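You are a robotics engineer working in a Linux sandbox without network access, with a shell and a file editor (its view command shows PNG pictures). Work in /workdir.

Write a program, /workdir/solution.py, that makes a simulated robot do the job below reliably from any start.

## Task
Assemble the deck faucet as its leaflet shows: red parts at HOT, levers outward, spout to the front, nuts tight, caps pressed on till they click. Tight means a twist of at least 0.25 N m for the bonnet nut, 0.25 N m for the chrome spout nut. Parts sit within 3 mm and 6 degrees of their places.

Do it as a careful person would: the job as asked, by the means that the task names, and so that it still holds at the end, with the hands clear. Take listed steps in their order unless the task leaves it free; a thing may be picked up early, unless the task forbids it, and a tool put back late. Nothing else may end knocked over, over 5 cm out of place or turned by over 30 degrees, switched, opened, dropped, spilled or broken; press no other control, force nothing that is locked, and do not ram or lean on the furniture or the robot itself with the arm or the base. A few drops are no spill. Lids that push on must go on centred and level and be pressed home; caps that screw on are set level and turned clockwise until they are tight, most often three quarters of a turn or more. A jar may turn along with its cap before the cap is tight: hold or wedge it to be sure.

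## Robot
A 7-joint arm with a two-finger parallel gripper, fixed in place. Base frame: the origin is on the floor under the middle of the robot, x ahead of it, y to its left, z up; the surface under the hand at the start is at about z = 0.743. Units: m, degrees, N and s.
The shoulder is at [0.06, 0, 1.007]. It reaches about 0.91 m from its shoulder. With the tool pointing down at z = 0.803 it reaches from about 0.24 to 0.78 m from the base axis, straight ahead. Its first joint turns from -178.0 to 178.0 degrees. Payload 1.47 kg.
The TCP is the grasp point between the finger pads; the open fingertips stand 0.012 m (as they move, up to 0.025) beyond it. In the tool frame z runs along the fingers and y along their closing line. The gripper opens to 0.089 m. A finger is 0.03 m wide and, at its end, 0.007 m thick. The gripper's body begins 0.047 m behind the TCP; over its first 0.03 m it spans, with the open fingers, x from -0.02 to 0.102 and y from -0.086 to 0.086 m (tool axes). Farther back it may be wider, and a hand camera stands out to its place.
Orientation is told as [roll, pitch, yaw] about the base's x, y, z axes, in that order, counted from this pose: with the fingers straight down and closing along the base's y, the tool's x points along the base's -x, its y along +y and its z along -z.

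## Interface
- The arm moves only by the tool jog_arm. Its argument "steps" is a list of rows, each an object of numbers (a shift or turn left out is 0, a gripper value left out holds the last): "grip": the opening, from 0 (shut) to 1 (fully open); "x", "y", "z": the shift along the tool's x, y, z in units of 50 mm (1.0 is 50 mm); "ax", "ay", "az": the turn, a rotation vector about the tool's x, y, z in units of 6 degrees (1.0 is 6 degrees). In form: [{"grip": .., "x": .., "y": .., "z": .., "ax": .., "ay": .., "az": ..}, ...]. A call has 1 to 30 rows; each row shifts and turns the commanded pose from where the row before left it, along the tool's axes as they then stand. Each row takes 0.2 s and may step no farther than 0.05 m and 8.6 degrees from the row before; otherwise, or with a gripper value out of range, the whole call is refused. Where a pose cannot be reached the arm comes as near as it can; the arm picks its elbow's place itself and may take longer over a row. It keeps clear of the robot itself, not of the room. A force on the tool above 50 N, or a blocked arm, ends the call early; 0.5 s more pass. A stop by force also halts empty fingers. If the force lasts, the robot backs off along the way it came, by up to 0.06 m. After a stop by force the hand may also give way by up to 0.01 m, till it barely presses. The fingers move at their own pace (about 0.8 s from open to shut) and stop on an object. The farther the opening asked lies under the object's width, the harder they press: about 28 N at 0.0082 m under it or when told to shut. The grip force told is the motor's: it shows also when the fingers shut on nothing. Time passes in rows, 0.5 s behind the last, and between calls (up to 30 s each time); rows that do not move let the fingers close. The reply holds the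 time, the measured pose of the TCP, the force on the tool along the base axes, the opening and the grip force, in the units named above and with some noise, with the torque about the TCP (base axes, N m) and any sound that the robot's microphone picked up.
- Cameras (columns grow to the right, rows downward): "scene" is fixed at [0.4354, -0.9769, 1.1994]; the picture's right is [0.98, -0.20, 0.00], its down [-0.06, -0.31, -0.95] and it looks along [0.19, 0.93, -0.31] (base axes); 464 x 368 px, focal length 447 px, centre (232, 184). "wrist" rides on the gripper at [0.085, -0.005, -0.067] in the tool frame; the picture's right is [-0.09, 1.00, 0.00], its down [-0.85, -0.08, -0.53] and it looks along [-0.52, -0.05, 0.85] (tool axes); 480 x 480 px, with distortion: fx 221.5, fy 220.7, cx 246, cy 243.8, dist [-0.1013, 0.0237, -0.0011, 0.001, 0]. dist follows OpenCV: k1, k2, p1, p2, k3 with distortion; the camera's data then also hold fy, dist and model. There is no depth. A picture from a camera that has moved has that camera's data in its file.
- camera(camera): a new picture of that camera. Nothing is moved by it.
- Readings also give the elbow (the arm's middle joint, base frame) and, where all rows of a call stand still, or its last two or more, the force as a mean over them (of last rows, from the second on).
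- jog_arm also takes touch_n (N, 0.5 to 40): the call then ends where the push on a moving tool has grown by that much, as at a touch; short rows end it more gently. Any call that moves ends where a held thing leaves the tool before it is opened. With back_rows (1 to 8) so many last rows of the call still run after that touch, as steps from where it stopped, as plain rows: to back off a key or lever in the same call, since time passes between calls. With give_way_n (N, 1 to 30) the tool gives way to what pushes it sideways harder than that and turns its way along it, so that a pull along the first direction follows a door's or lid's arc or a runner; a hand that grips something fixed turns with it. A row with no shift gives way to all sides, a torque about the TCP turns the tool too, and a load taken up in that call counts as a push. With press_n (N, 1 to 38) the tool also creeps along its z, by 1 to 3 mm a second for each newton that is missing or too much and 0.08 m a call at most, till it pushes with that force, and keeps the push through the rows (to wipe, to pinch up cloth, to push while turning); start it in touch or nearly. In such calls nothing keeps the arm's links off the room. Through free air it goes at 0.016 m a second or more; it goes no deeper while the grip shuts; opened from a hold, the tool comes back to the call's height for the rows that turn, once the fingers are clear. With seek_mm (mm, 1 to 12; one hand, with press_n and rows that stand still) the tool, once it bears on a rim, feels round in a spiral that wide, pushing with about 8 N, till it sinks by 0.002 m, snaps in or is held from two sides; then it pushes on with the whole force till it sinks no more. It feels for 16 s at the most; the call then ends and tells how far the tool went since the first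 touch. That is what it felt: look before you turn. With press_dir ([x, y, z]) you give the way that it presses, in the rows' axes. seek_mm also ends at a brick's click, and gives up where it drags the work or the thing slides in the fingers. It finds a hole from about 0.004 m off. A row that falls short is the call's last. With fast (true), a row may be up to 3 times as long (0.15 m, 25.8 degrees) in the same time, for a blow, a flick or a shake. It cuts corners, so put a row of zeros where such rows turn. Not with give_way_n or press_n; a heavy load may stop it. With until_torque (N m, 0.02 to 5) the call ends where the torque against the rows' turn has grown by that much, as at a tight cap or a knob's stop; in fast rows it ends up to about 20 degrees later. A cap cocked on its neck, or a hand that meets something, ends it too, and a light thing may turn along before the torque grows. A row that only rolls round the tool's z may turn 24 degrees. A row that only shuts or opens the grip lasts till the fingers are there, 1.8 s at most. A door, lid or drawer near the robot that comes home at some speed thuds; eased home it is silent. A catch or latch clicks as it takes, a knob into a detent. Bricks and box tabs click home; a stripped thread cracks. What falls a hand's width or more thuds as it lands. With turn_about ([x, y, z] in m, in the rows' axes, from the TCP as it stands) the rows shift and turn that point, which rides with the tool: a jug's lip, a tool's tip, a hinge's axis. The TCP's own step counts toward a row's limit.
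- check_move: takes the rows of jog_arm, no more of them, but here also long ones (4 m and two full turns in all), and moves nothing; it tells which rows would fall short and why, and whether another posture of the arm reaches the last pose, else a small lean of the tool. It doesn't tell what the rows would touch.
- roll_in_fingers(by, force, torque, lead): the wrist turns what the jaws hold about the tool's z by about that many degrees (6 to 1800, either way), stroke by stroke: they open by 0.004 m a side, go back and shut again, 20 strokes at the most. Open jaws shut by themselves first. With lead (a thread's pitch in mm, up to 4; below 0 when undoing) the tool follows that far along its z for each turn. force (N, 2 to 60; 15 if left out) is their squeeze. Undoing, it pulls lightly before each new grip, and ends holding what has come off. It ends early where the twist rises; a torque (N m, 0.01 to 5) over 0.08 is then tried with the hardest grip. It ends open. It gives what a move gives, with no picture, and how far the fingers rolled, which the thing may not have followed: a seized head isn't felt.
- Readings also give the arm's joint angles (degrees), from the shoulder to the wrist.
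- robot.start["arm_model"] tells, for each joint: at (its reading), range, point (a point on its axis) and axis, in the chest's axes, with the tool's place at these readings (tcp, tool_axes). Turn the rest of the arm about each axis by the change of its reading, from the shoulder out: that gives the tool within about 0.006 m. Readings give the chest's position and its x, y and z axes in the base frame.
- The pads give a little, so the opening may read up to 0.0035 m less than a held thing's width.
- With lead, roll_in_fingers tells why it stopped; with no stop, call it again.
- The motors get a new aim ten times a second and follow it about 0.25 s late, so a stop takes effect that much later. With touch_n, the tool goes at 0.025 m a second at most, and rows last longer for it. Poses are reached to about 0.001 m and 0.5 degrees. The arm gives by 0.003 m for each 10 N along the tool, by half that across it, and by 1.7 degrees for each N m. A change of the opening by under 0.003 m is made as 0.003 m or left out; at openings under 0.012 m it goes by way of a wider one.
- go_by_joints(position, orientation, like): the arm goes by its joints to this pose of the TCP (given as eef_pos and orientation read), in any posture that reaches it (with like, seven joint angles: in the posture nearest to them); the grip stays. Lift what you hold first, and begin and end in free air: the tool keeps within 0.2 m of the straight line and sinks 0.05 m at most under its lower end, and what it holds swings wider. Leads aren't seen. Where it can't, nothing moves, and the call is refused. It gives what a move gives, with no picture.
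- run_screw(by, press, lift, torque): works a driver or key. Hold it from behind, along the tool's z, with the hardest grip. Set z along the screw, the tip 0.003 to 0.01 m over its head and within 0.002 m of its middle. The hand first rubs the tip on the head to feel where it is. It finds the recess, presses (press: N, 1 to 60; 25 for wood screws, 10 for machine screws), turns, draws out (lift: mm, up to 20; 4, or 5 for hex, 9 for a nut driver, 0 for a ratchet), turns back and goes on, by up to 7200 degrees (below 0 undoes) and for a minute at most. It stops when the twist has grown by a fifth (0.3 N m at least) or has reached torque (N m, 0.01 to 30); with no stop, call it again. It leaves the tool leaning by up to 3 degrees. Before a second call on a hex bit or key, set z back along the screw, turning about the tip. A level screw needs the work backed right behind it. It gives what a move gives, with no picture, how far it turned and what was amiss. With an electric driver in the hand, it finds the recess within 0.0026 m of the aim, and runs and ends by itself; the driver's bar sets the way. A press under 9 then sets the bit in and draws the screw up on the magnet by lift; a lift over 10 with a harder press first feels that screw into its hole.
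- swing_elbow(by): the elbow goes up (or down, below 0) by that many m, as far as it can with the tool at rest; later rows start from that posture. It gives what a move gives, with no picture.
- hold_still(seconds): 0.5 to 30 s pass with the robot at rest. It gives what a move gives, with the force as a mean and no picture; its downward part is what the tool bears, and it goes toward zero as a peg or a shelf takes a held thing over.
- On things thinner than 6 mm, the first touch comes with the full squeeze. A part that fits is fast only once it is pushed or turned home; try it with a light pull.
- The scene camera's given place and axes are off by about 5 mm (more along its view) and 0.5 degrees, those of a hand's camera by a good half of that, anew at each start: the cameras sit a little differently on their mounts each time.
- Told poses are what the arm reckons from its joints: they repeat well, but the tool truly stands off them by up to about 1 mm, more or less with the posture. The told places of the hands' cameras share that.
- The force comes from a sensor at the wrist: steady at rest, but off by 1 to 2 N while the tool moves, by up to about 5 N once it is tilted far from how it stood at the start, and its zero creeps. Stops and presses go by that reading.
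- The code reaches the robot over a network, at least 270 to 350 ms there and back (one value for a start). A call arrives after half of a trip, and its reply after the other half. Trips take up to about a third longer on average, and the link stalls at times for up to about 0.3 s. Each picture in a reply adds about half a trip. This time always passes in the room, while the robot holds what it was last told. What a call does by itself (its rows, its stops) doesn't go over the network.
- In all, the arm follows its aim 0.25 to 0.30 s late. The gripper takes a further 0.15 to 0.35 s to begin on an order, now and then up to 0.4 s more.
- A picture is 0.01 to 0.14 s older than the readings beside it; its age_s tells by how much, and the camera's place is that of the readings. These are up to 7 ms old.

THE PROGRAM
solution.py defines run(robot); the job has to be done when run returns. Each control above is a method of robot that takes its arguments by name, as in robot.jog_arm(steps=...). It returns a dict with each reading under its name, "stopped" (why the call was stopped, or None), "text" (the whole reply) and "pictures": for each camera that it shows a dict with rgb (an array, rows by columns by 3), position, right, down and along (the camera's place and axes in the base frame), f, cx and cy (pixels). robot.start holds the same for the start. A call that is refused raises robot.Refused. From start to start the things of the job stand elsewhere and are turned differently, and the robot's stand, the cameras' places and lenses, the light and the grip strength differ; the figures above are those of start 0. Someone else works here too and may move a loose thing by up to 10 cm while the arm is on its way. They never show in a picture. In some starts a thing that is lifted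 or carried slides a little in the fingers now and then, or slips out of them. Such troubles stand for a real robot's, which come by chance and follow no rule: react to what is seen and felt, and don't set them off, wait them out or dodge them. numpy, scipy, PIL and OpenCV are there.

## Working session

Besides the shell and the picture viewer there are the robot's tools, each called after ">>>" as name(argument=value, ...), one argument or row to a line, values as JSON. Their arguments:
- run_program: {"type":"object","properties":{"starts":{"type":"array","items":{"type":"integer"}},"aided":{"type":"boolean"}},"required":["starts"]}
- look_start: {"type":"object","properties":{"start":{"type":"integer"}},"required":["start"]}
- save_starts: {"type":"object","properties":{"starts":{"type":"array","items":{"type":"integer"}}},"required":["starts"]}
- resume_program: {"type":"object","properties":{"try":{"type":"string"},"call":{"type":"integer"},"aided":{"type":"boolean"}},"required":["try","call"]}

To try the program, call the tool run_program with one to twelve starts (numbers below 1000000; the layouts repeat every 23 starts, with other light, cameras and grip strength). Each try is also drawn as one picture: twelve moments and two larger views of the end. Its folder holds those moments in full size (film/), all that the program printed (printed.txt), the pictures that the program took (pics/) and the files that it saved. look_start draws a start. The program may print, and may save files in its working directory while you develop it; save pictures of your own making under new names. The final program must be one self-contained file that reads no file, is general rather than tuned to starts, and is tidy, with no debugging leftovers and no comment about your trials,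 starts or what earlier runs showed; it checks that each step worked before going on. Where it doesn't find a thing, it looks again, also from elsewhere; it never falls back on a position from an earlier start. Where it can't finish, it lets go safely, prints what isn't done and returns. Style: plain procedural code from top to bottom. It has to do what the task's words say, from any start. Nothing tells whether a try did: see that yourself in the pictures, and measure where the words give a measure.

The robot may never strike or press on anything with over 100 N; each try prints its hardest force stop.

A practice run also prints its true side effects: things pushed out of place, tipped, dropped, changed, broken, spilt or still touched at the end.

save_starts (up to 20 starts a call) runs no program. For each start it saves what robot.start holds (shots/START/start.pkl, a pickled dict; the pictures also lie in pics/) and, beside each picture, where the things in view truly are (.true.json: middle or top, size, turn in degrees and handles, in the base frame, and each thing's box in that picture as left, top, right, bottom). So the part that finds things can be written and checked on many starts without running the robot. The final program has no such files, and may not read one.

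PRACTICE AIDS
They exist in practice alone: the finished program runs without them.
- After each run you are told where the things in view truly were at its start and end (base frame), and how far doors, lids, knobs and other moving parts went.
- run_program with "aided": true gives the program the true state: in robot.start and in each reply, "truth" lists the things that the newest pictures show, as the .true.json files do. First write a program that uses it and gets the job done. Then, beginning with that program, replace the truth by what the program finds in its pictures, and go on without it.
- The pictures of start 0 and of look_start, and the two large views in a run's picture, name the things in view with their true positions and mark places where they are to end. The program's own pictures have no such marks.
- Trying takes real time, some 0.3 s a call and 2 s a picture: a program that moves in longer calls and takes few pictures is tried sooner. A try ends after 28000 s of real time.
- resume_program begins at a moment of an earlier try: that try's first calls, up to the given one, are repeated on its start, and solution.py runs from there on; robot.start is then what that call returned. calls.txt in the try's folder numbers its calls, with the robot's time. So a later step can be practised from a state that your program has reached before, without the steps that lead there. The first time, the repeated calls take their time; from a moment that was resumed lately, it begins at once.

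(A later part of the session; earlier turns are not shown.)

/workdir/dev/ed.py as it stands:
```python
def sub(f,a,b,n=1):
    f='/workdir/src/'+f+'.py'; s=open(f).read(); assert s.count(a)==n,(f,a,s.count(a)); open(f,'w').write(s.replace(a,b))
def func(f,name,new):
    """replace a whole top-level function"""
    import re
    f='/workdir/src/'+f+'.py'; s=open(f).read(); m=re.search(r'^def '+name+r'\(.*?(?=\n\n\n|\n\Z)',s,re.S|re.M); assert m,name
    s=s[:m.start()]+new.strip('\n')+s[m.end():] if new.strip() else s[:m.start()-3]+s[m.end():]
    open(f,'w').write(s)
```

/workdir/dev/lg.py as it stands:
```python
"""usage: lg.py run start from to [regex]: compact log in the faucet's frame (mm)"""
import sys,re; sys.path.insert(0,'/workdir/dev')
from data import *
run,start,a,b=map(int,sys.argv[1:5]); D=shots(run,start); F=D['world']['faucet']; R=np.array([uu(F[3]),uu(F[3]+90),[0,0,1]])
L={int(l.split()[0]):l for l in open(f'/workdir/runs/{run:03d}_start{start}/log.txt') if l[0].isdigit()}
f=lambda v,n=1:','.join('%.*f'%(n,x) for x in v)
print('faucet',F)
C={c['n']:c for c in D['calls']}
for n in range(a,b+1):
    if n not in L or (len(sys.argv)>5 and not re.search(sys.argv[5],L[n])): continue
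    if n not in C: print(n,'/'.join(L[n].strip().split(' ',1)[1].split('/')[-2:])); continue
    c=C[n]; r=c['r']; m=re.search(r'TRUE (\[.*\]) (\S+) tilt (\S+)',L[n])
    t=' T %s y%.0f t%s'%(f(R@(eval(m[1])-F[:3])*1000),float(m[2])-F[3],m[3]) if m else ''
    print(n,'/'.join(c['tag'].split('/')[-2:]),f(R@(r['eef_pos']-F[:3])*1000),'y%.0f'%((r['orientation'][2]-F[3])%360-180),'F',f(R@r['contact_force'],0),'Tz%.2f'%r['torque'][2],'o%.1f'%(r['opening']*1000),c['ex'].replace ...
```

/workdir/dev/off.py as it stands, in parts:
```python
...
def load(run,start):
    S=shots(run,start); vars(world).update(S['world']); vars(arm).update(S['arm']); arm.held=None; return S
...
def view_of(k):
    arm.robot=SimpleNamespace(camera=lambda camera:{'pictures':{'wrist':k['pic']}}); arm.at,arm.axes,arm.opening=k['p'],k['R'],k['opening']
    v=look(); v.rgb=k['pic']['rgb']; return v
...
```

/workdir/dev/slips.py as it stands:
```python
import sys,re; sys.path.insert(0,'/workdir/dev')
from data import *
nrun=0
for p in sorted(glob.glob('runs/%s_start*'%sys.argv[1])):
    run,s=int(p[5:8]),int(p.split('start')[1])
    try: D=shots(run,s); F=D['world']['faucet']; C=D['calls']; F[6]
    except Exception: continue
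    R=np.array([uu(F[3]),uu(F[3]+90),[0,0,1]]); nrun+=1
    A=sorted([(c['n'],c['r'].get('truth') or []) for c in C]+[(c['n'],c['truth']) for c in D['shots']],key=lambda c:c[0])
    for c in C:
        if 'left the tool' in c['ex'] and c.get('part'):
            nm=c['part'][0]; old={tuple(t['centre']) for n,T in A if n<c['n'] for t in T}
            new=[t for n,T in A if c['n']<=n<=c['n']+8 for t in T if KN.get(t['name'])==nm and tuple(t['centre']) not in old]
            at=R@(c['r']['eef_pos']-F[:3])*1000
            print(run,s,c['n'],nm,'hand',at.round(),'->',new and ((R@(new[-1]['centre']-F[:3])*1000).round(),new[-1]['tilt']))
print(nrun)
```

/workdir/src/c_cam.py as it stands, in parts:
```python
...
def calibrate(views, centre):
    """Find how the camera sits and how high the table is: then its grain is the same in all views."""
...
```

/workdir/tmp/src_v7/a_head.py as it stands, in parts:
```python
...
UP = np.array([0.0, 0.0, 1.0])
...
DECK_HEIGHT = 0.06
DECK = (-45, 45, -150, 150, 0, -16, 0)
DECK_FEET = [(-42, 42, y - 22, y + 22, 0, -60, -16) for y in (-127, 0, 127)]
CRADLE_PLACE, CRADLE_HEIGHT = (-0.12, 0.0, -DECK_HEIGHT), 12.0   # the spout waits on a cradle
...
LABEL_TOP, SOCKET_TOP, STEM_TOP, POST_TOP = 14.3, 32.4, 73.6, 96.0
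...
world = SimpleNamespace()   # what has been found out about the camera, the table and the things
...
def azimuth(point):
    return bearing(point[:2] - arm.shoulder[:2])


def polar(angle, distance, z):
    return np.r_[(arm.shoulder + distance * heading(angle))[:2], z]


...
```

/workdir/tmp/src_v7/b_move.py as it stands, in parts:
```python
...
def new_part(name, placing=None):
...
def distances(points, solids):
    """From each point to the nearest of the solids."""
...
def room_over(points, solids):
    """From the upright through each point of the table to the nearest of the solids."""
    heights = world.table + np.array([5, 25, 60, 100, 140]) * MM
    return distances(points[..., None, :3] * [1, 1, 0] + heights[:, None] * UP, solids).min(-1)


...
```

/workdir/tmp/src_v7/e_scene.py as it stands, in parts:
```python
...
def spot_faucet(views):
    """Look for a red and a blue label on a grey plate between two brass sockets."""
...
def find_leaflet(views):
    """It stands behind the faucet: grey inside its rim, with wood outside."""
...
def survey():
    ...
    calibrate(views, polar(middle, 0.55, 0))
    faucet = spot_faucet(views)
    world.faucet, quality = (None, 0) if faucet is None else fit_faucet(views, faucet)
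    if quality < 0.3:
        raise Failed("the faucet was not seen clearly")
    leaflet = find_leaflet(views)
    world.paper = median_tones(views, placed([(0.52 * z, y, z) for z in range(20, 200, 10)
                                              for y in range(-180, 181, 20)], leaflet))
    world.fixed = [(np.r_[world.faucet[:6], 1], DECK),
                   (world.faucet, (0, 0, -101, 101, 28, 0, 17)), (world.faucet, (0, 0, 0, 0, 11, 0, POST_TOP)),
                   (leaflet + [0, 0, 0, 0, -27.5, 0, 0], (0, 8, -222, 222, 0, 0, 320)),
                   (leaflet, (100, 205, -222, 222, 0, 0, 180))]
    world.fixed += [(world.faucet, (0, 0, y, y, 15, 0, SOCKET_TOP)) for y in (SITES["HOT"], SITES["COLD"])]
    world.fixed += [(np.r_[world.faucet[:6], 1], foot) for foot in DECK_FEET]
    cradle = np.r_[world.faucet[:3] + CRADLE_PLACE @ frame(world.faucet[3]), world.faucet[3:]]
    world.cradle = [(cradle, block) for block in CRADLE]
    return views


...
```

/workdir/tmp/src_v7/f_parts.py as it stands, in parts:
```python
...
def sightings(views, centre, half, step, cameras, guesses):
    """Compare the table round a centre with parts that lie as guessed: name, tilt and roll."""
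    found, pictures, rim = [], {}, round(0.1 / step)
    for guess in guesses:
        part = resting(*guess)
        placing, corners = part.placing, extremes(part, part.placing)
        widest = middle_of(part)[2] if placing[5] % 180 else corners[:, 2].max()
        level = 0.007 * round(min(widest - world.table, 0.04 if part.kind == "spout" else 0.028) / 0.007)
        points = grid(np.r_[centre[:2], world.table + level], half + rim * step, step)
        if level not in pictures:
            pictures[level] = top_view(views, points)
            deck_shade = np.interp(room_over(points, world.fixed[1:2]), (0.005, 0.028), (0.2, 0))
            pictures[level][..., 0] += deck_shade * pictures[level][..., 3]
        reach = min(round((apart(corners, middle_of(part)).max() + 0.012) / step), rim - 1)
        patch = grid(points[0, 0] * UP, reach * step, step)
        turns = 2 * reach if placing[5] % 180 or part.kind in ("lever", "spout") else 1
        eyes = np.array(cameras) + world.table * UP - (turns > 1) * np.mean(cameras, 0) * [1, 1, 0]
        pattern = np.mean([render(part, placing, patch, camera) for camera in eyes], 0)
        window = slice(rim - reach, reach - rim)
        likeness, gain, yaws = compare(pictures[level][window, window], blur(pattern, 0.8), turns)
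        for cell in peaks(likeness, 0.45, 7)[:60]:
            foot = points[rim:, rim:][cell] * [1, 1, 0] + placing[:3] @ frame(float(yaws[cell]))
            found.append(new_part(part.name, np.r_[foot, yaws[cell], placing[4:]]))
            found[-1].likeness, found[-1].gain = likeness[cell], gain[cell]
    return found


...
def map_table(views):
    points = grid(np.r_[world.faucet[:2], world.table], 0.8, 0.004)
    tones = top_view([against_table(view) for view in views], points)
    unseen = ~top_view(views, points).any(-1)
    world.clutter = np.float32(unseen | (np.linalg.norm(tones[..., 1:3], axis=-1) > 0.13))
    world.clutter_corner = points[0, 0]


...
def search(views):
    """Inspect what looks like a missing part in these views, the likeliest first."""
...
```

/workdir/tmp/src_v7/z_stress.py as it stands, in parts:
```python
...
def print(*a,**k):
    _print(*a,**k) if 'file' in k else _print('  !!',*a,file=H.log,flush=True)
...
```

>>> run_program(
  starts=[86,132,190,118,199,133,162,159,155,142,151,165],
  aided=true,
)

```text
start 86: the program ran to its end; ended at 1616 s after 597 calls; force stops 0; side effects: none; picture: runs/061_start86/film.png
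truly, at the start (base frame, m): rubber valve seat middle [0.57, 0.146, 0.742], turned -100.0 degrees; red valve cartridge middle [0.671, 0.288, 0.762], turned -47.0 degrees; chrome valve cover middle [0.719, 0.174, 0.751], turned -94.0 degrees; faucet lever middle [0.598, 0.374, 0.742], turned 32.0 degrees; white bearing ring middle [0.545, -0.225, 0.738], turned -71.0 degrees; rubber valve seat middle [0.448, -0.205, 0.742], turned -31.0 degrees; blue valve cartridge middle [0.718, -0.211, 0.762], turned -140.0 degrees; chrome valve cover middle [0.854, -0.268, 0.751], turned -90.0 degrees; faucet lever middle [0.658, -0.393, 0.742], turned -5.0 degrees; white bearing ring middle [0.588, -0.167, 0.738], turned -85.0 degrees; swing spout middle [0.552, -0.033, 0.771], turned 3.0 degrees; bonnet nut middle [0.659, 0.161, 0.742], turned -78.0 degrees; red index button middle [0.688, -0.318, 0.74], turned -70.0 degrees; bonnet nut middle [0.681, -0.249, 0.742], turned -91.0 degrees; blue index button middle [0.547, 0.326, 0.74], turned -127.0 degrees; chrome spout nut middle [0.73, 0.297, 0.74], turned -82.0 degrees
truly, at the end (base frame, m): chrome valve cover middle [0.668, 0.079, 0.828], turned -114.0 degrees; faucet lever middle [0.666, 0.106, 0.855], turned 93.0 degrees; white bearing ring middle [0.673, -0.029, 0.868], turned -43.0 degrees; chrome valve cover middle [0.678, -0.136, 0.828], turned -86.0 degrees; faucet lever middle [0.679, -0.164, 0.855], turned -88.0 degrees; white bearing ring middle [0.672, -0.029, 0.824], turned 47.0 degrees; swing spout middle [0.603, -0.031, 0.853], turned -88.0 degrees; red index button middle [0.667, 0.078, 0.871], turned -40.0 degrees; blue index button middle [0.678, -0.136, 0.871], turned -157.0 degrees; chrome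 spout nut middle [0.672, -0.029, 0.879], turned 114.0 degrees; black dome cap middle [0.672, -0.029, 0.895], turned -81.0 degrees; faucet leaflet middle [0.891, 0.041, 0.872], turned -88.0 degrees
129 the cover slipped out of the fingers.
415 the spout slipped out of the fingers.
444 the hand cannot get at the spout.
473 the hand cannot get at the spout.

start 132: the program ran to its end; ended at 1736 s after 652 calls; force stops 0; side effects: none; picture: runs/061_start132/film.png
truly, at the start (base frame, m): rubber valve seat middle [0.57, 0.146, 0.742], turned -100.0 degrees; red valve cartridge middle [0.671, 0.288, 0.762], turned -47.0 degrees; chrome valve cover middle [0.719, 0.174, 0.751], turned -94.0 degrees; faucet lever middle [0.598, 0.374, 0.742], turned 32.0 degrees; white bearing ring middle [0.545, -0.225, 0.738], turned -71.0 degrees; rubber valve seat middle [0.448, -0.205, 0.742], turned -31.0 degrees; blue valve cartridge middle [0.718, -0.211, 0.762], turned -140.0 degrees; chrome valve cover middle [0.854, -0.268, 0.751], turned -90.0 degrees; faucet lever middle [0.658, -0.393, 0.742], turned -5.0 degrees; white bearing ring middle [0.588, -0.167, 0.738], turned -85.0 degrees; swing spout middle [0.552, -0.033, 0.771], turned 3.0 degrees; bonnet nut middle [0.659, 0.161, 0.742], turned -78.0 degrees; red index button middle [0.688, -0.318, 0.74], turned -70.0 degrees; bonnet nut middle [0.681, -0.249, 0.742], turned -91.0 degrees; blue index button middle [0.547, 0.326, 0.74], turned -127.0 degrees; chrome spout nut middle [0.73, 0.297, 0.74], turned -82.0 degrees
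truly, at the end (base frame, m): chrome valve cover middle [0.668, 0.078, 0.828], turned -102.0 degrees; faucet lever middle [0.666, 0.106, 0.855], turned 92.0 degrees; white bearing ring middle [0.673, -0.029, 0.868], turned -43.0 degrees; chrome valve cover middle [0.679, -0.137, 0.828], turned -71.0 degrees; faucet lever middle [0.679, -0.164, 0.855], turned -87.0 degrees; white bearing ring middle [0.673, -0.029, 0.824], turned -134.0 degrees; swing spout middle [0.603, -0.032, 0.853], turned -88.0 degrees; red index button middle [0.667, 0.078, 0.871], turned -40.0 degrees; blue index button middle [0.678, -0.136, 0.871], turned -156.0 degrees; chrome spout nut middle [0.672, -0.029, 0.879], turned 119.0 degrees; black dome cap middle [0.672, -0.029, 0.895], turned 139.0 degrees; faucet leaflet middle [0.891, 0.041, 0.872], turned -88.0 degrees
294 the cover slipped out of the fingers.
321 the cover slipped out of the fingers.
381 the lever slipped out of the fingers.
583 the cap slipped out of the fingers.

start 190: the program ran to its end; ended at 1436 s after 581 calls; force stops 0; side effects: none; picture: runs/061_start190/film.png
truly, at the start (base frame, m): rubber valve seat middle [0.516, 0.264, 0.741], turned -83.0 degrees; red valve cartridge middle [0.567, 0.37, 0.76], turned -61.0 degrees; chrome valve cover middle [0.676, 0.269, 0.749], turned -62.0 degrees; faucet lever middle [0.53, 0.417, 0.741], turned 6.0 degrees; white bearing ring middle [0.595, 0.123, 0.737], turned -76.0 degrees; rubber valve seat middle [0.621, -0.214, 0.741], turned -64.0 degrees; blue valve cartridge middle [0.705, -0.155, 0.76], turned -108.0 degrees; chrome valve cover middle [0.878, -0.163, 0.749], turned -84.0 degrees; faucet lever middle [0.767, -0.33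, 0.741], turned -10.0 degrees; white bearing ring middle [0.591, -0.099, 0.737], turned -60.0 degrees; swing spout middle [0.549, 0.048, 0.769], turned 13.0 degrees; bonnet nut middle [0.595, 0.295, 0.741], turned -87.0 degrees; red index button middle [0.484, -0.136, 0.739], turned -92.0 degrees; bonnet nut middle [0.73, -0.215, 0.741], turned -91.0 degrees; blue index button middle [0.43, 0.248, 0.739], turned -117.0 degrees; chrome spout nut middle [0.653, 0.389, 0.739], turned -69.0 degrees
truly, at the end (base frame, m): chrome valve cover middle [0.645, 0.172, 0.825], turned -96.0 degrees; faucet lever middle [0.639, 0.198, 0.851], turned 102.0 degrees; white bearing ring middle [0.667, 0.072, 0.864], turned -76.0 degrees; chrome valve cover middle [0.689, -0.028, 0.825], turned -82.0 degrees; faucet lever middle [0.694, -0.053, 0.851], turned -78.0 degrees; white bearing ring middle [0.667, 0.072, 0.821], turned -33.0 degrees; swing spout middle [0.601, 0.059, 0.849], turned -79.0 degrees; red index button middle [0.644, 0.172, 0.866], turned 177.0 degrees; blue index button middle [0.689, -0.028, 0.866], turned -135.0 degrees; chrome spout nut middle [0.666, 0.072, 0.874], turned 143.0 degrees; black dome cap middle [0.666, 0.072, 0.889], turned -98.0 degrees; faucet leaflet middle [0.879, 0.134, 0.865], turned -74.0 degrees
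242 the bonnet nut slipped out of the fingers.
381 the red button slipped out of the fingers.

start 118: the program ran to its end; ended at 1384 s after 527 calls; force stops 0; side effects: none; picture: runs/061_start118/film.png
truly, at the start (base frame, m): rubber valve seat middle [0.573, -0.048, 0.747], turned -125.0 degrees; red valve cartridge middle [0.538, -0.434, 0.767], turned -74.0 degrees; chrome valve cover middle [0.705, 0.015, 0.756], turned -67.0 degrees; faucet lever middle [0.599, 0.253, 0.747], turned -32.0 degrees; white bearing ring middle [0.47, -0.021, 0.743], turned -101.0 degrees; rubber valve seat middle [0.569, -0.331, 0.747], turned -70.0 degrees; blue valve cartridge middle [0.654, 0.07, 0.767], turned -139.0 degrees; chrome valve cover middle [0.772, -0.426, 0.756], turned -108.0 degrees; faucet lever middle [0.724, -0.541, 0.747], turned -26.0 degrees; white bearing ring middle [0.524, 0.087, 0.743], turned -78.0 degrees; swing spout middle [0.514, -0.148, 0.776], turned -8.0 degrees; bonnet nut middle [0.389, -0.331, 0.746], turned -67.0 degrees; red index button middle [0.62, 0.01, 0.745], turned -71.0 degrees; bonnet nut middle [0.554, -0.485, 0.746], turned -125.0 degrees; blue index button middle [0.457, -0.282, 0.745], turned -101.0 degrees; chrome spout nut middle [0.748, 0.12, 0.745], turned -130.0 degrees
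truly, at the end (base frame, m): chrome valve cover middle [0.648, -0.062, 0.833], turned -75.0 degrees; faucet lever middle [0.652, -0.034, 0.86], turned 81.0 degrees; white bearing ring middle [0.632, -0.168, 0.829], turned -109.0 degrees; chrome valve cover middle [0.616, -0.275, 0.833], turned -84.0 degrees; faucet lever middle [0.612, -0.302, 0.86], turned -99.0 degrees; white bearing ring middle [0.633, -0.168, 0.873], turned -100.0 degrees; swing spout middle [0.563, -0.157, 0.858], turned -99.0 degrees; red index button middle [0.648, -0.061, 0.876], turned -63.0 degrees; blue index button middle [0.616, -0.275, 0.876], turned -91.0 degrees; chrome spout nut middle [0.632, -0.168, 0.884], turned -134.0 degrees; black dome cap middle [0.632, -0.168, 0.9], turned -48.0 degrees; faucet leaflet middle [0.872, -0.146, 0.88], turned -95.0 degrees

start 199: the program ran to its end; ended at 1356 s after 543 calls; force stops 0; side effects: none; picture: runs/061_start199/film.png
truly, at the start (base frame, m): rubber valve seat middle [0.532, 0.231, 0.755], turned -102.0 degrees; red valve cartridge middle [0.701, 0.352, 0.774], turned -44.0 degrees; chrome valve cover middle [0.685, 0.203, 0.763], turned -52.0 degrees; faucet lever middle [0.727, 0.395, 0.755], turned -20.0 degrees; white bearing ring middle [0.471, 0.101, 0.751], turned -79.0 degrees; rubber valve seat middle [0.762, -0.094, 0.755], turned -109.0 degrees; blue valve cartridge middle [0.639, -0.182, 0.774], turned -87.0 degrees; chrome valve cover middle [0.789, -0.301, 0.763], turned -59.0 degrees; faucet lever middle [0.639, -0.403, 0.755], turned 46.0 degrees; white bearing ring middle [0.583, -0.16, 0.751], turned -68.0 degrees; swing spout middle [0.559, -0.004, 0.782], turned 12.0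 degrees; bonnet nut middle [0.585, 0.18, 0.755], turned -92.0 degrees; red index button middle [0.499, -0.152, 0.754], turned -111.0 degrees; bonnet nut middle [0.715, -0.29, 0.755], turned -96.0 degrees; blue index button middle [0.571, 0.314, 0.754], turned -106.0 degrees; chrome spout nut middle [0.638, -0.281, 0.753], turned -103.0 degrees
truly, at the end (base frame, m): chrome valve cover middle [0.662, 0.107, 0.838], turned -64.0 degrees; faucet lever middle [0.658, 0.133, 0.863], turned 97.0 degrees; white bearing ring middle [0.674, 0.009, 0.875], turned -85.0 degrees; chrome valve cover middle [0.687, -0.09, 0.838], turned -29.0 degrees; faucet lever middle [0.689, -0.115, 0.863], turned -83.0 degrees; white bearing ring middle [0.674, 0.009, 0.834], turned -40.0 degrees; swing spout middle [0.61, 0.002, 0.861], turned -84.0 degrees; red index button middle [0.661, 0.108, 0.878], turned -86.0 degrees; blue index button middle [0.686, -0.089, 0.878], turned -131.0 degrees; chrome spout nut middle [0.674, 0.009, 0.885], turned 8.0 degrees; black dome cap middle [0.674, 0.009, 0.9], turned -98.0 degrees

start 133: the program ran to its end; ended at 1640 s after 640 calls; force stops 0; side effects: none; picture: runs/061_start133/film.png
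truly, at the start (base frame, m): rubber valve seat middle [0.537, 0.368, 0.748], turned -104.0 degrees; red valve cartridge middle [0.593, 0.451, 0.766], turned -45.0 degrees; chrome valve cover middle [0.693, 0.331, 0.756], turned -90.0 degrees; faucet lever middle [0.631, 0.549, 0.748], turned -30.0 degrees; white bearing ring middle [0.595, 0.169, 0.744], turned -69.0 degrees; rubber valve seat middle [0.596, -0.121, 0.748], turned -96.0 degrees; blue valve cartridge middle [0.72, -0.042, 0.766], turned -90.0 degrees; chrome valve cover middle [0.814, -0.144, 0.756], turned -40.0 degrees; faucet lever middle [0.6, -0.318, 0.748], turned 42.0 degrees; white bearing ring middle [0.675, -0.052, 0.744], turned -50.0 degrees; swing spout middle [0.541, 0.109, 0.774], turned 8.0 degrees; bonnet nut middle [0.617, 0.363, 0.748], turned -77.0 degrees; red index button middle [0.546, -0.208, 0.747], turned -91.0 degrees; bonnet nut middle [0.676, -0.206, 0.748], turned -58.0 degrees; blue index button middle [0.603, 0.277, 0.747], turned -59.0 degrees; chrome spout nut middle [0.65, 0.468, 0.746], turned -70.0 degrees
truly, at the end (base frame, m): chrome valve cover middle [0.649, 0.216, 0.83], turned -102.0 degrees; faucet lever middle [0.645, 0.24, 0.853], turned 97.0 degrees; white bearing ring middle [0.661, 0.123, 0.826], turned -80.0 degrees; chrome valve cover middle [0.674, 0.03, 0.83], turned -8.0 degrees; faucet lever middle [0.676, 0.006, 0.853], turned -83.0 degrees; white bearing ring middle [0.661, 0.123, 0.865], turned -41.0 degrees; swing spout middle [0.6, 0.116, 0.851], turned -83.0 degrees; red index button middle [0.648, 0.216, 0.867], turned -61.0 degrees; blue index button middle [0.673, 0.03, 0.867], turned -79.0 degrees; chrome spout nut middle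 [0.66, 0.123, 0.874], turned -26.0 degrees; black dome cap middle [0.66, 0.123, 0.888], turned -33.0 degrees; faucet leaflet middle [0.895, 0.117, 0.863], turned -86.0 degrees
173 the cover is no longer where it was.
176 the cover is not where it was.
416 the cover slipped out of the fingers.

start 162: the program ran to its end; ended at 1525 s after 608 calls; force stops 0; side effects: none; picture: runs/061_start162/film.png
truly, at the start (base frame, m): rubber valve seat middle [0.524, -0.353, 0.747], turned -82.0 degrees; red valve cartridge middle [0.726, 0.041, 0.765], turned -71.0 degrees; chrome valve cover middle [0.676, -0.041, 0.755], turned -103.0 degrees; faucet lever middle [0.672, 0.115, 0.747], turned 2.0 degrees; white bearing ring middle [0.51, -0.007, 0.744], turned -71.0 degrees; rubber valve seat middle [0.436, -0.347, 0.747], turned -137.0 degrees; blue valve cartridge middle [0.616, -0.41, 0.765], turned -174.0 degrees; chrome valve cover middle [0.527, -0.474, 0.755], turned -107.0 degrees; faucet lever middle [0.604, -0.635, 0.747], turned -27.0 degrees; white bearing ring middle [0.463, -0.125, 0.744], turned -113.0 degrees; swing spout middle [0.513, -0.198, 0.774], turned -15.0 degrees; red index button middle [0.403, -0.415, 0.746], turned -95.0 degrees; bonnet nut middle [0.569, -0.419, 0.747], turned -110.0 degrees; blue index button middle [0.558, 0.024, 0.746], turned -78.0 degrees; chrome spout nut middle [0.817, 0.032, 0.745], turned -77.0 degrees; black dome cap middle [0.675, -0.453, 0.747], turned -111.0 degrees
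truly, at the end (base frame, m): chrome valve cover middle [0.654, -0.137, 0.83], turned -130.0 degrees; faucet lever middle [0.661, -0.113, 0.855], turned 75.0 degrees; white bearing ring middle [0.629, -0.231, 0.866], turned -88.0 degrees; chrome valve cover middle [0.604, -0.325, 0.83], turned -79.0 degrees; faucet lever middle [0.597, -0.349, 0.855], turned -105.0 degrees; white bearing ring middle [0.628, -0.231, 0.826], turned -115.0 degrees; swing spout middle [0.568, -0.214, 0.852], turned -106.0 degrees; red index button middle [0.654, -0.137, 0.869], turned -60.0 degrees; blue index button middle [0.603, -0.325, 0.869], turned -98.0 degrees; chrome spout nut middle [0.628, -0.231, 0.876], turned -179.0 degrees; black dome cap middle [0.628, -0.231, 0.89], turned -91.0 degrees; faucet leaflet middle [0.849, -0.259, 0.87], turned -106.0 degrees
345 the cover slipped out of the fingers.
400 the lever slipped out of the fingers.

start 159: the program ran to its end; ended at 1694 s after 645 calls; force stops 0; side effects: none; picture: runs/061_start159/film.png
truly, at the start (base frame, m): rubber valve seat middle [0.448, -0.016, 0.744], turned -83.0 degrees; red valve cartridge middle [0.691, -0.329, 0.763], turned -44.0 degrees; chrome valve cover middle [0.668, 0.033, 0.752], turned -96.0 degrees; faucet lever middle [0.818, 0.165, 0.744], turned -44.0 degrees; white bearing ring middle [0.51, -0.066, 0.74], turned -113.0 degrees; rubber valve seat middle [0.474, -0.281, 0.744], turned -88.0 degrees; blue valve cartridge middle [0.665, 0.126, 0.763], turned 179.0 degrees; chrome valve cover middle [0.554, -0.425, 0.752], turned -125.0 degrees; faucet lever middle [0.626, -0.578, 0.744], turned 11.0 degrees; white bearing ring middle [0.429, -0.272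, 0.74], turned -103.0 degrees; swing spout middle [0.512, -0.177, 0.771], turned -18.0 degrees; bonnet nut middle [0.77, 0.055, 0.744], turned -132.0 degrees; red index button middle [0.405, -0.496, 0.743], turned -93.0 degrees; bonnet nut middle [0.541, -0.521, 0.744], turned -82.0 degrees; blue index button middle [0.604, 0.142, 0.743], turned -88.0 degrees; chrome spout nut middle [0.657, -0.028, 0.742], turned -84.0 degrees
truly, at the end (base frame, m): chrome valve cover middle [0.657, -0.111, 0.828], turned -119.0 degrees; faucet lever middle [0.662, -0.086, 0.853], turned 77.0 degrees; white bearing ring middle [0.634, -0.208, 0.824], turned -86.0 degrees; chrome valve cover middle [0.613, -0.306, 0.828], turned -95.0 degrees; faucet lever middle [0.606, -0.331, 0.853], turned -103.0 degrees; white bearing ring middle [0.635, -0.208, 0.865], turned -80.0 degrees; swing spout middle [0.571, -0.193, 0.851], turned -104.0 degrees; red index button middle [0.656, -0.111, 0.868], turned -53.0 degrees; blue index button middle [0.612, -0.305, 0.868], turned -119.0 degrees; chrome spout nut middle [0.634, -0.208, 0.875], turned 170.0 degrees; black dome cap middle [0.634, -0.208, 0.89], turned -86.0 degrees; faucet leaflet middle [0.867, -0.288, 0.876], turned -105.0 degrees
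300 the cover slipped out of the fingers.
356 the lever slipped out of the fingers.
414 the lever slipped out of the fingers.
442 the lever slipped out of the fingers.

start 155: the program ran to its end; ended at 1345 s after 526 calls; force stops 0; side effects: none; picture: runs/061_start155/film.png
truly, at the start (base frame, m): rubber valve seat middle [0.57, 0.146, 0.742], turned -100.0 degrees; red valve cartridge middle [0.671, 0.288, 0.762], turned -47.0 degrees; chrome valve cover middle [0.719, 0.174, 0.751], turned -94.0 degrees; faucet lever middle [0.598, 0.374, 0.742], turned 32.0 degrees; white bearing ring middle [0.545, -0.225, 0.738], turned -71.0 degrees; rubber valve seat middle [0.448, -0.205, 0.742], turned -31.0 degrees; blue valve cartridge middle [0.718, -0.211, 0.762], turned -140.0 degrees; chrome valve cover middle [0.854, -0.268, 0.751], turned -90.0 degrees; faucet lever middle [0.658, -0.393, 0.742], turned -5.0 degrees; white bearing ring middle [0.588, -0.167, 0.738], turned -85.0 degrees; swing spout middle [0.552, -0.033, 0.771], turned 3.0 degrees; bonnet nut middle [0.659, 0.161, 0.742], turned -78.0 degrees; red index button middle [0.688, -0.318, 0.74], turned -70.0 degrees; bonnet nut middle [0.681, -0.249, 0.742], turned -91.0 degrees; blue index button middle [0.547, 0.326, 0.74], turned -127.0 degrees; chrome spout nut middle [0.73, 0.297, 0.74], turned -82.0 degrees
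truly, at the end (base frame, m): chrome valve cover middle [0.668, 0.079, 0.828], turned -114.0 degrees; faucet lever middle [0.666, 0.106, 0.855], turned 92.0 degrees; white bearing ring middle [0.673, -0.029, 0.868], turned -44.0 degrees; chrome valve cover middle [0.679, -0.136, 0.828], turned -75.0 degrees; faucet lever middle [0.68, -0.164, 0.855], turned -87.0 degrees; white bearing ring middle [0.673, -0.029, 0.824], turned 47.0 degrees; swing spout middle [0.603, -0.031, 0.853], turned -89.0 degrees; red index button middle [0.667, 0.078, 0.871], turned -40.0 degrees; blue index button middle [0.678, -0.136, 0.871], turned -157.0 degrees; chrome spout nut middle [0.672, -0.029, 0.879], turned 113.0 degrees; black dome cap middle [0.672, -0.029, 0.895], turned -81.0 degrees; faucet leaflet middle [0.891, 0.041, 0.872], turned -88.0 degrees
209 the bonnet nut slipped out of the fingers.

start 142: the simulator could not run this start; take another

start 151: the program ran to its end; ended at 1211 s after 494 calls; force stops 0; side effects: none; picture: runs/061_start151/film.png
truly, at the start (base frame, m): rubber valve seat middle [0.543, -0.271, 0.746], turned -73.0 degrees; red valve cartridge middle [0.583, -0.357, 0.766], turned -83.0 degrees; chrome valve cover middle [0.719, -0.001, 0.755], turned -82.0 degrees; faucet lever middle [0.597, 0.248, 0.746], turned -4.0 degrees; white bearing ring middle [0.423, -0.1, 0.742], turned -107.0 degrees; rubber valve seat middle [0.638, 0.036, 0.746], turned -87.0 degrees; blue valve cartridge middle [0.507, 0.127, 0.766], turned -88.0 degrees; chrome valve cover middle [0.735, -0.46, 0.755], turned -112.0 degrees; faucet lever middle [0.54, -0.501, 0.746], turned 10.0 degrees; white bearing ring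 middle [0.466, -0.326, 0.742], turned -88.0 degrees; swing spout middle [0.504, -0.136, 0.775], turned -3.0 degrees; bonnet nut middle [0.368, -0.274, 0.746], turned -94.0 degrees; red index button middle [0.412, -0.351, 0.745], turned -66.0 degrees; bonnet nut middle [0.602, -0.444, 0.746], turned -93.0 degrees; blue index button middle [0.641, 0.164, 0.745], turned -69.0 degrees; chrome spout nut middle [0.801, 0.114, 0.744], turned -97.0 degrees
truly, at the end (base frame, m): chrome valve cover middle [0.628, -0.039, 0.831], turned -122.0 degrees; faucet lever middle [0.63, -0.013, 0.858], turned 87.0 degrees; white bearing ring middle [0.623, -0.144, 0.827], turned -89.0 degrees; chrome valve cover middle [0.618, -0.249, 0.831], turned -83.0 degrees; faucet lever middle [0.617, -0.275, 0.858], turned -93.0 degrees; white bearing ring middle [0.624, -0.144, 0.871], turned -54.0 degrees; swing spout middle [0.556, -0.14, 0.856], turned -93.0 degrees; red index button middle [0.628, -0.039, 0.873], turned -26.0 degrees; blue index button middle [0.618, -0.248, 0.873], turned -89.0 degrees; chrome spout nut middle [0.623, -0.144, 0.881], turned 31.0 degrees; black dome cap middle [0.623, -0.144, 0.896], turned -102.0 degrees; faucet leaflet middle [0.855, -0.194, 0.877], turned -92.0 degrees

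start 165: the simulator could not run this start; take another
```

```bash
cd /workdir && python3 dev/end.py 56
```

```text
(no output)
```

```bash
cd /workdir && ls runs | tail -22 | tr '\n' ' '; python3 dev/end.py 61; for s in 142 165; do tail -n 2 runs/061_start$s/log.txt | cut -c1-200; cat runs/061_start$s/printed.txt; done; for d in runs/055_start8[0-7] runs/061_start*; do echo $d $(stat -c '%y' $d/solution.py $d/log.txt $d/printed.txt | cut -c12-19); done; cat /sys/fs/cgroup/memory.max /sys/fs/cgroup/memory.events /sys/fs/cgroup/memory.peak 2>&1 | head; dmesg 2>/dev/null | tail -8 | cut -c1-220
```

```text
055_start82 055_start83 055_start84 055_start85 055_start86 055_start87 055_start88 055_start89 055_start90 055_start91 061_start118 061_start132 061_start133 061_start142 061_start151 061_start155 061_start159 061_start162 061_start165 061_start190 061_start199 061_start86 61 86 17 sea-1 sea-1 car-1 car-1 nut-1 nut-1 cov-0 cov-0 lev-1 lev-1 but-0 but-0 rin-0 rin+0 spo+0 nut+0 cap+1
61 118 17 sea-1 sea-1 car-1 car-1 nut-1 nut-1 cov-1 cov-1 lev-1 lev-1 but-0 but-0 rin-0 rin-0 spo-0 nut+0 cap+0
61 132 17 sea-0 sea-0 car-0 car-0 nut-0 nut-0 cov+0 cov+0 lev-0 lev-0 but+0 but+0 rin+0 rin+1 spo+1 nut+1 cap+1
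61 133 17 sea-1 sea-1 car-1 car-1 nut-1 nut-1 cov+0 cov+0 lev-1 lev-1 but-0 but-0 rin-0 rin+1 spo-0 nut+0 cap+1
61 151 17 sea+0 sea+0 car+1 car+1 nut+0 nut+0 cov+0 cov+0 lev+1 lev+1 but+1 but+1 rin+0 rin+2 spo+1 nut+1 cap+1
61 155 17 sea+0 sea+0 car+0 car+0 nut+0 nut+0 cov+1 cov+1 lev+0 lev+0 but+1 but+1 rin+1 rin+1 spo+1y-2 nut+1 cap+2
61 159 17 sea+0 sea+0 car+1 car+1 nut-0 nut-0 cov+1 cov+1 lev+1 lev+1 but+1 but+1 rin+1 rin+1 spo+1 nut+1 cap+2
61 162 17 sea+1 sea+1 car+0 car+0 nut+1 nut+1 cov+1 cov+1 lev+1 lev+1 but+1 but+1 rin+1 rin+1 spo+1 nut+2 cap+1
61 190 17 sea-1 sea-1 car-0 car-0 nut-1 nut-1 cov-1 cov-1 lev-1 lev-1 but-0 but-0 rin-1 rin+1 spo+0 nut+1 cap+1
61 199 17 sea+1 sea+1 car+1 car+1 nut+1 nut+1 cov+1 cov+1 lev+1 lev+1 but+2 but+2 rin+1 rin+2 spo+2 nut+2 cap+2
  guess cover 0.84 [0.714 0.109] -> cover r0 m1.79 l0.86 q0.65 e31 [-0. -0.]
311 731.8 fit/fetch/take/travel cover [0.7137, 0.1087, 0.8016] [-0.1, 0.0, -133.9] F [0.2, 0.1, -0.2] Tz -0.04 o 0.058  TRUE [0.714, 0.11, 0.751] -68.0 tilt 0
117 the bonnet nut slipped out of the fingers.
307 733.3 fit/screw_down/set_grip bonnet nut [0.6743, -0.1786, 0.8519] [-0.1, 0.0, -36.2] F [0.0, -0.5, -0.3] Tz 0.02 o 0.0372  TRUE [0.674, -0.179, 0.832] -168.0 tilt 0
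308 738.4 fit/screw_down/turn_hand bonnet nut [0.6741, -0.1788, 0.8506] [-0.2, -0.2, 13.6] F [1.9, -0.8, -3.1] Tz -0.02 o 0.0372  TRUE [0.674, -0.179, 0.831] -119.0 tilt 0
124 the spout nut is no longer where it was.
127 the spout nut is not where it was.
runs/055_start80 05:39:39 06:08:05 05:39:39
runs/055_start81 05:38:47 06:09:14 05:42:11
runs/055_start82 05:38:46 06:09:36 06:05:27
runs/055_start83 05:39:36 05:45:26 05:45:06
runs/055_start84 05:39:12 05:46:11 05:39:12
runs/055_start85 05:38:47 06:08:06 06:00:56
runs/055_start86 05:39:38 06:01:16 06:01:12
runs/055_start87 05:38:45 06:07:50 05:38:46
runs/061_start118 06:44:41 07:15:37 06:44:41
runs/061_start132 06:44:41 07:20:28 07:18:08
runs/061_start133 06:44:03 07:17:52 07:10:03
runs/061_start142 06:44:21 06:56:44 06:49:19
runs/061_start151 06:44:22 07:12:59 06:44:23
runs/061_start155 06:44:42 07:15:16 06:51:58
runs/061_start159 06:44:22 07:18:44 07:11:21
runs/061_start162 06:44:02 07:17:01 07:09:32
runs/061_start165 06:44:41 06:57:06 06:49:56
runs/061_start190 06:44:02 07:16:16 07:09:11
runs/061_start199 06:44:02 07:14:16 06:44:03
runs/061_start86 06:44:22 07:18:18 07:13:44
cat: /sys/fs/cgroup/memory.max: No such file or directory
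cat: /sys/fs/cgroup/memory.events: No such file or directory
cat: /sys/fs/cgroup/memory.peak: No such file or directory
```

```bash
cd /workdir && cat > tmp/t.py <<'E'
import resource,tracemalloc
exec(open('/workdir/dev/off.py').read())
print('base rss',resource.getrusage(0).ru_maxrss/1000)
S=load(61,151); print('with shots',resource.getrusage(0).ru_maxrss/1000)
tracemalloc.start()
def m(name,f):
    tracemalloc.reset_peak(); b=tracemalloc.get_traced_memory()[0]; t=time.process_time(); r=f(); c,p=tracemalloc.get_traced_memory(); print(name,'kept %.0f peak %.0f MB  %.1f s'%((c-b)/1e6,(p-b)/1e6,time.process_time()-t)); return r
V=m('views',lambda:[view_of(k) for k in S['shots'] if 'survey' in k['tag']])
world.done=0; world.fixed=world.fixed[:10]
m('cal',lambda:calibrate(V,polar(azimuth(world.faucet),0.55,0)))
m('spot',lambda:spot_faucet(V)); m('leaf',lambda:find_leaflet(V)); m('map',lambda:map_table(V))
insp=inspect
k=[k for k in S['shots'] if 'look_down_on' in k['tag']][0]; v=view_of(k); look_down_on=lambda g:v
m('inspect',lambda:inspect(new_part(*k['part'])))
inspect=lambda g:None
m('search',lambda:search(V))
E
python3 tmp/t.py
```

```text
base rss 85.652
with shots 147.948
views kept 65 peak 68 MB  0.1 s
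cal kept 0 peak 42 MB  3.0 s
spot kept 0 peak 50 MB  2.3 s
leaf kept 0 peak 92 MB  6.7 s
map kept 5 peak 76 MB  1.1 s
inspect kept 1 peak 81 MB  1.0 s
search kept 0 peak 213 MB  5.2 s
```

```bash
cd /workdir && cat > tmp/e.py <<'E'
exec(open('dev/ed.py').read())
sub('f_parts','''            deck_shade = np.interp(room_over(points, world.fixed[1:2]), (0.005, 0.028), (0.2, 0))
            pictures[level][..., 0] += deck_shade * pictures[level][..., 3]
''','''            from_plate = distances(points + (DECK_HEIGHT + 0.008 - level) * UP, [(world.faucet, PLATE)])
            deck_shade = np.interp(from_plate, (0.005, 0.028), (0.2, 0))
            pictures[level][..., 0] += deck_shade * pictures[level][..., 3]
''')
sub('e_scene','''    world.fixed = [(np.r_[world.faucet[:6], 1], DECK),
                   (world.faucet, (0, 0, -101, 101, 28, 0, 17)), (world.faucet, (0, 0, 0, 0, 11, 0, POST_TOP)),
''','''    world.fixed = [(np.r_[world.faucet[:6], 1], DECK),
                   (world.faucet, PLATE), (world.faucet, (0, 0, 0, 0, 11, 0, POST_TOP)),
''')
sub('a_head','''DECK_FEET = ''','''PLATE = (0, 0, -101, 101, 28, 0, 17)
DECK_FEET = ''')
E
python3 tmp/e.py; python3 tmp/t.py | tail -2; python3 dev/lg.py 61 86 410 520 'set_on|drag|take/|close|set_aside' | cut -c1-150; python3 dev/slips.py 'runs/0[56][15]_*' | cut -c1-150
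```

```text
inspect kept 1 peak 81 MB  1.0 s
search kept 0 peak 122 MB  4.5 s
faucet [ 0.6724 -0.0288  0.7951  2.8474  0.      0.      1.0631]
410 take/travel -119.1,30.1,33.4 y91 F 0,1,1 Tz0.01 o37.2  T -120.5,1.7,-24.1 y0 t0
411 take/confirm picture 82
412 take/move -119.9,29.6,25.7 y91 F 0,0,1 Tz0.01 o37.2  T -120.5,1.7,-24.1 y0 t0
413 take/feel_towards -119.7,29.3,-11.7 y91 F 1,0,1 Tz0.01 o37.2  T -120.5,1.7,-24.1 y0 t0
414 close_on/set_grip -119.7,29.3,-11.7 y91 F 0,1,0 Tz0.00 o16.7  T -119.5,1.7,-24.1 y1 t0
415 take/move -119.8,29.6,34.8 y91 F 0,1,1 Tz0.01 o0.0 row 2: the held thing left the tool T -118.5,0.6,-24.1 y1 t0
437 drag_out/set_grip -188.3,53.5,51.6 y2 F 0,0,1 Tz0.00 o0.0  T -118.5,0.6,-24.1 y1 t0
438 drag_out/travel -209.3,-114.7,33.4 y-0 F 1,1,1 Tz0.02 o0.0  T -118.5,0.6,-24.1 y1 t0
439 drag_out/feel_towards -209.2,-114.1,7.9 y-0 F 0,1,0 Tz0.01 o0.0  T -118.5,0.6,-24.1 y1 t0
440 drag_out/feel_towards -126.1,-84.5,9.2 y-0 F 0,0,1 Tz0.01 o0.0 row 24: touch T -117.4,2.6,-24.1 y2 t0
441 drag_out/feel_towards -124.8,-85.0,8.8 y-0 F 1,-1,1 Tz-0.02 o0.0 row 4: touch T -117.4,2.6,-24.1 y2 t0
442 take/drag_out -125.0,-85.0,8.7 y-0 F 1,-2,4 Tz-0.02 o0.0  T -117.4,2.6,-24.1 y2 t0
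443 take/drag_out -210.2,-113.7,6.2 y-0 F 1,1,0 Tz0.02 o0.0  T -117.4,2.6,-24.1 y2 t0
444 drag_out/move -210.3,-113.3,26.2 y-0 F 0,1,0 Tz0.01 o0.0  T -117.4,2.6,-24.1 y2 t0
466 drag_out/set_grip -115.9,-36.6,65.2 y93 F 1,1,0 Tz0.01 o0.0  T -117.4,2.6,-24.1 y2 t0
467 drag_out/travel -197.4,-129.6,32.4 y0 F 0,1,0 Tz0.01 o0.0  T -117.4,2.6,-24.1 y2 t0
468 drag_out/feel_towards -196.3,-130.0,8.5 y0 F 0,1,0 Tz0.00 o0.0  T -117.4,2.6,-24.1 y2 t0
469 drag_out/feel_towards -116.9,-84.7,9.4 y0 F 0,0,1 Tz0.00 o0.0 row 25: touch T -116.4,2.5,-24.1 y3 t0
470 drag_out/feel_towards -117.2,-84.7,9.3 y0 F -0,0,1 Tz0.01 o0.0 row 3: touch T -116.4,2.5,-24.1 y3 t0
471 take/drag_out -117.1,-85.1,8.9 y0 F -0,-0,5 Tz0.01 o0.0  T -116.4,2.5,-24.1 y3 t0
472 take/drag_out -197.3,-129.7,6.7 y0 F 0,1,0 Tz0.01 o0.0  T -116.4,2.5,-24.1 y3 t0
473 drag_out/move -197.3,-130.2,26.4 y0 F 1,0,1 Tz0.00 o0.0  T -116.4,2.5,-24.1 y3 t0
495 take/travel -117.8,31.7,33.9 y93 F 0,1,0 Tz0.02 o36.9  T -116.4,2.5,-24.1 y3 t0
496 take/confirm picture 113
497 take/move -117.4,31.3,26.6 y93 F 1,1,0 Tz0.01 o36.9  T -116.4,2.5,-24.1 y3 t0
498 take/feel_towards -117.7,30.9,-10.6 y93 F 1,1,0 Tz0.02 o36.9  T -116.4,2.5,-24.1 y3 t0
499 close_on/set_grip -117.6,30.9,-11.5 y93 F 0,-0,0 Tz0.02 o16.7  T -116.4,2.5,-24.1 y3 t0
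500 take/move -117.6,30.8,34.9 y93 F 1,1,-2 Tz0.00 o16.7  T -116.4,2.5,22.9 y3 t0
501 set_on/travel -42.4,-0.0,149.6 y-0 F 0,1,-2 Tz0.00 o16.7  T -70.5,0.3,137.9 y-90 t0
502 set_on/move -42.6,0.2,145.3 y0 F 1,1,-2 Tz0.01 o16.7  T -70.5,0.3,132.9 y-90 t0
503 lower_onto/feel_towards -42.3,-0.2,85.5 y-0 F 1,1,-2 Tz0.02 o16.7  T -70.5,0.3,72.9 y-90 t0
504 lower_onto/feel_towards -42.6,-0.0,70.1 y0 F 0,1,-2 Tz0.01 o16.7 row 10: touch T -70.5,0.3,57.9 y-90 t0
505 fit/set_on -42.3,0.1,70.5 y0 F 1,1,-2 Tz0.01 o16.7  T -70.5,0.3,57.9 y-90 t0
513 take/travel -136.6,-189.3,-16.3 y-30 F 0,1,0 Tz0.01 o50.5  T -137.0,-189.7,-57.1 y-74 t0
514 take/confirm picture 115
515 take/move -136.7,-189.6,-24.6 y-30 F 0,1,0 Tz0.01 o50.5  T -137.0,-189.7,-57.1 y-74 t0
516 take/feel_towards -136.5,-189.8,-34.6 y-30 F 0,1,1 Tz0.02 o50.5  T -137.0,-189.7,-57.1 y-74 t0
517 close_on/set_grip -136.5,-189.9,-34.4 y-30 F 1,1,1 Tz0.01 o36.9  T -137.0,-189.7,-57.1 y-74 t0
518 take/move -136.4,-189.5,-15.7 y-30 F 1,1,0 Tz0.01 o36.9  T -137.0,-189.7,-39.1 y-75 t1
519 set_on/travel -0.1,-0.3,140.5 y0 F 0,1,1 Tz0.01 o36.9  T -0.4,-0.2,117.9 y-45 t0
520 set_on/move 0.2,0.2,135.4 y0 F 0,1,0 Tz0.01 o36.9  T -0.4,0.8,112.9 y-45 t0
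0
```

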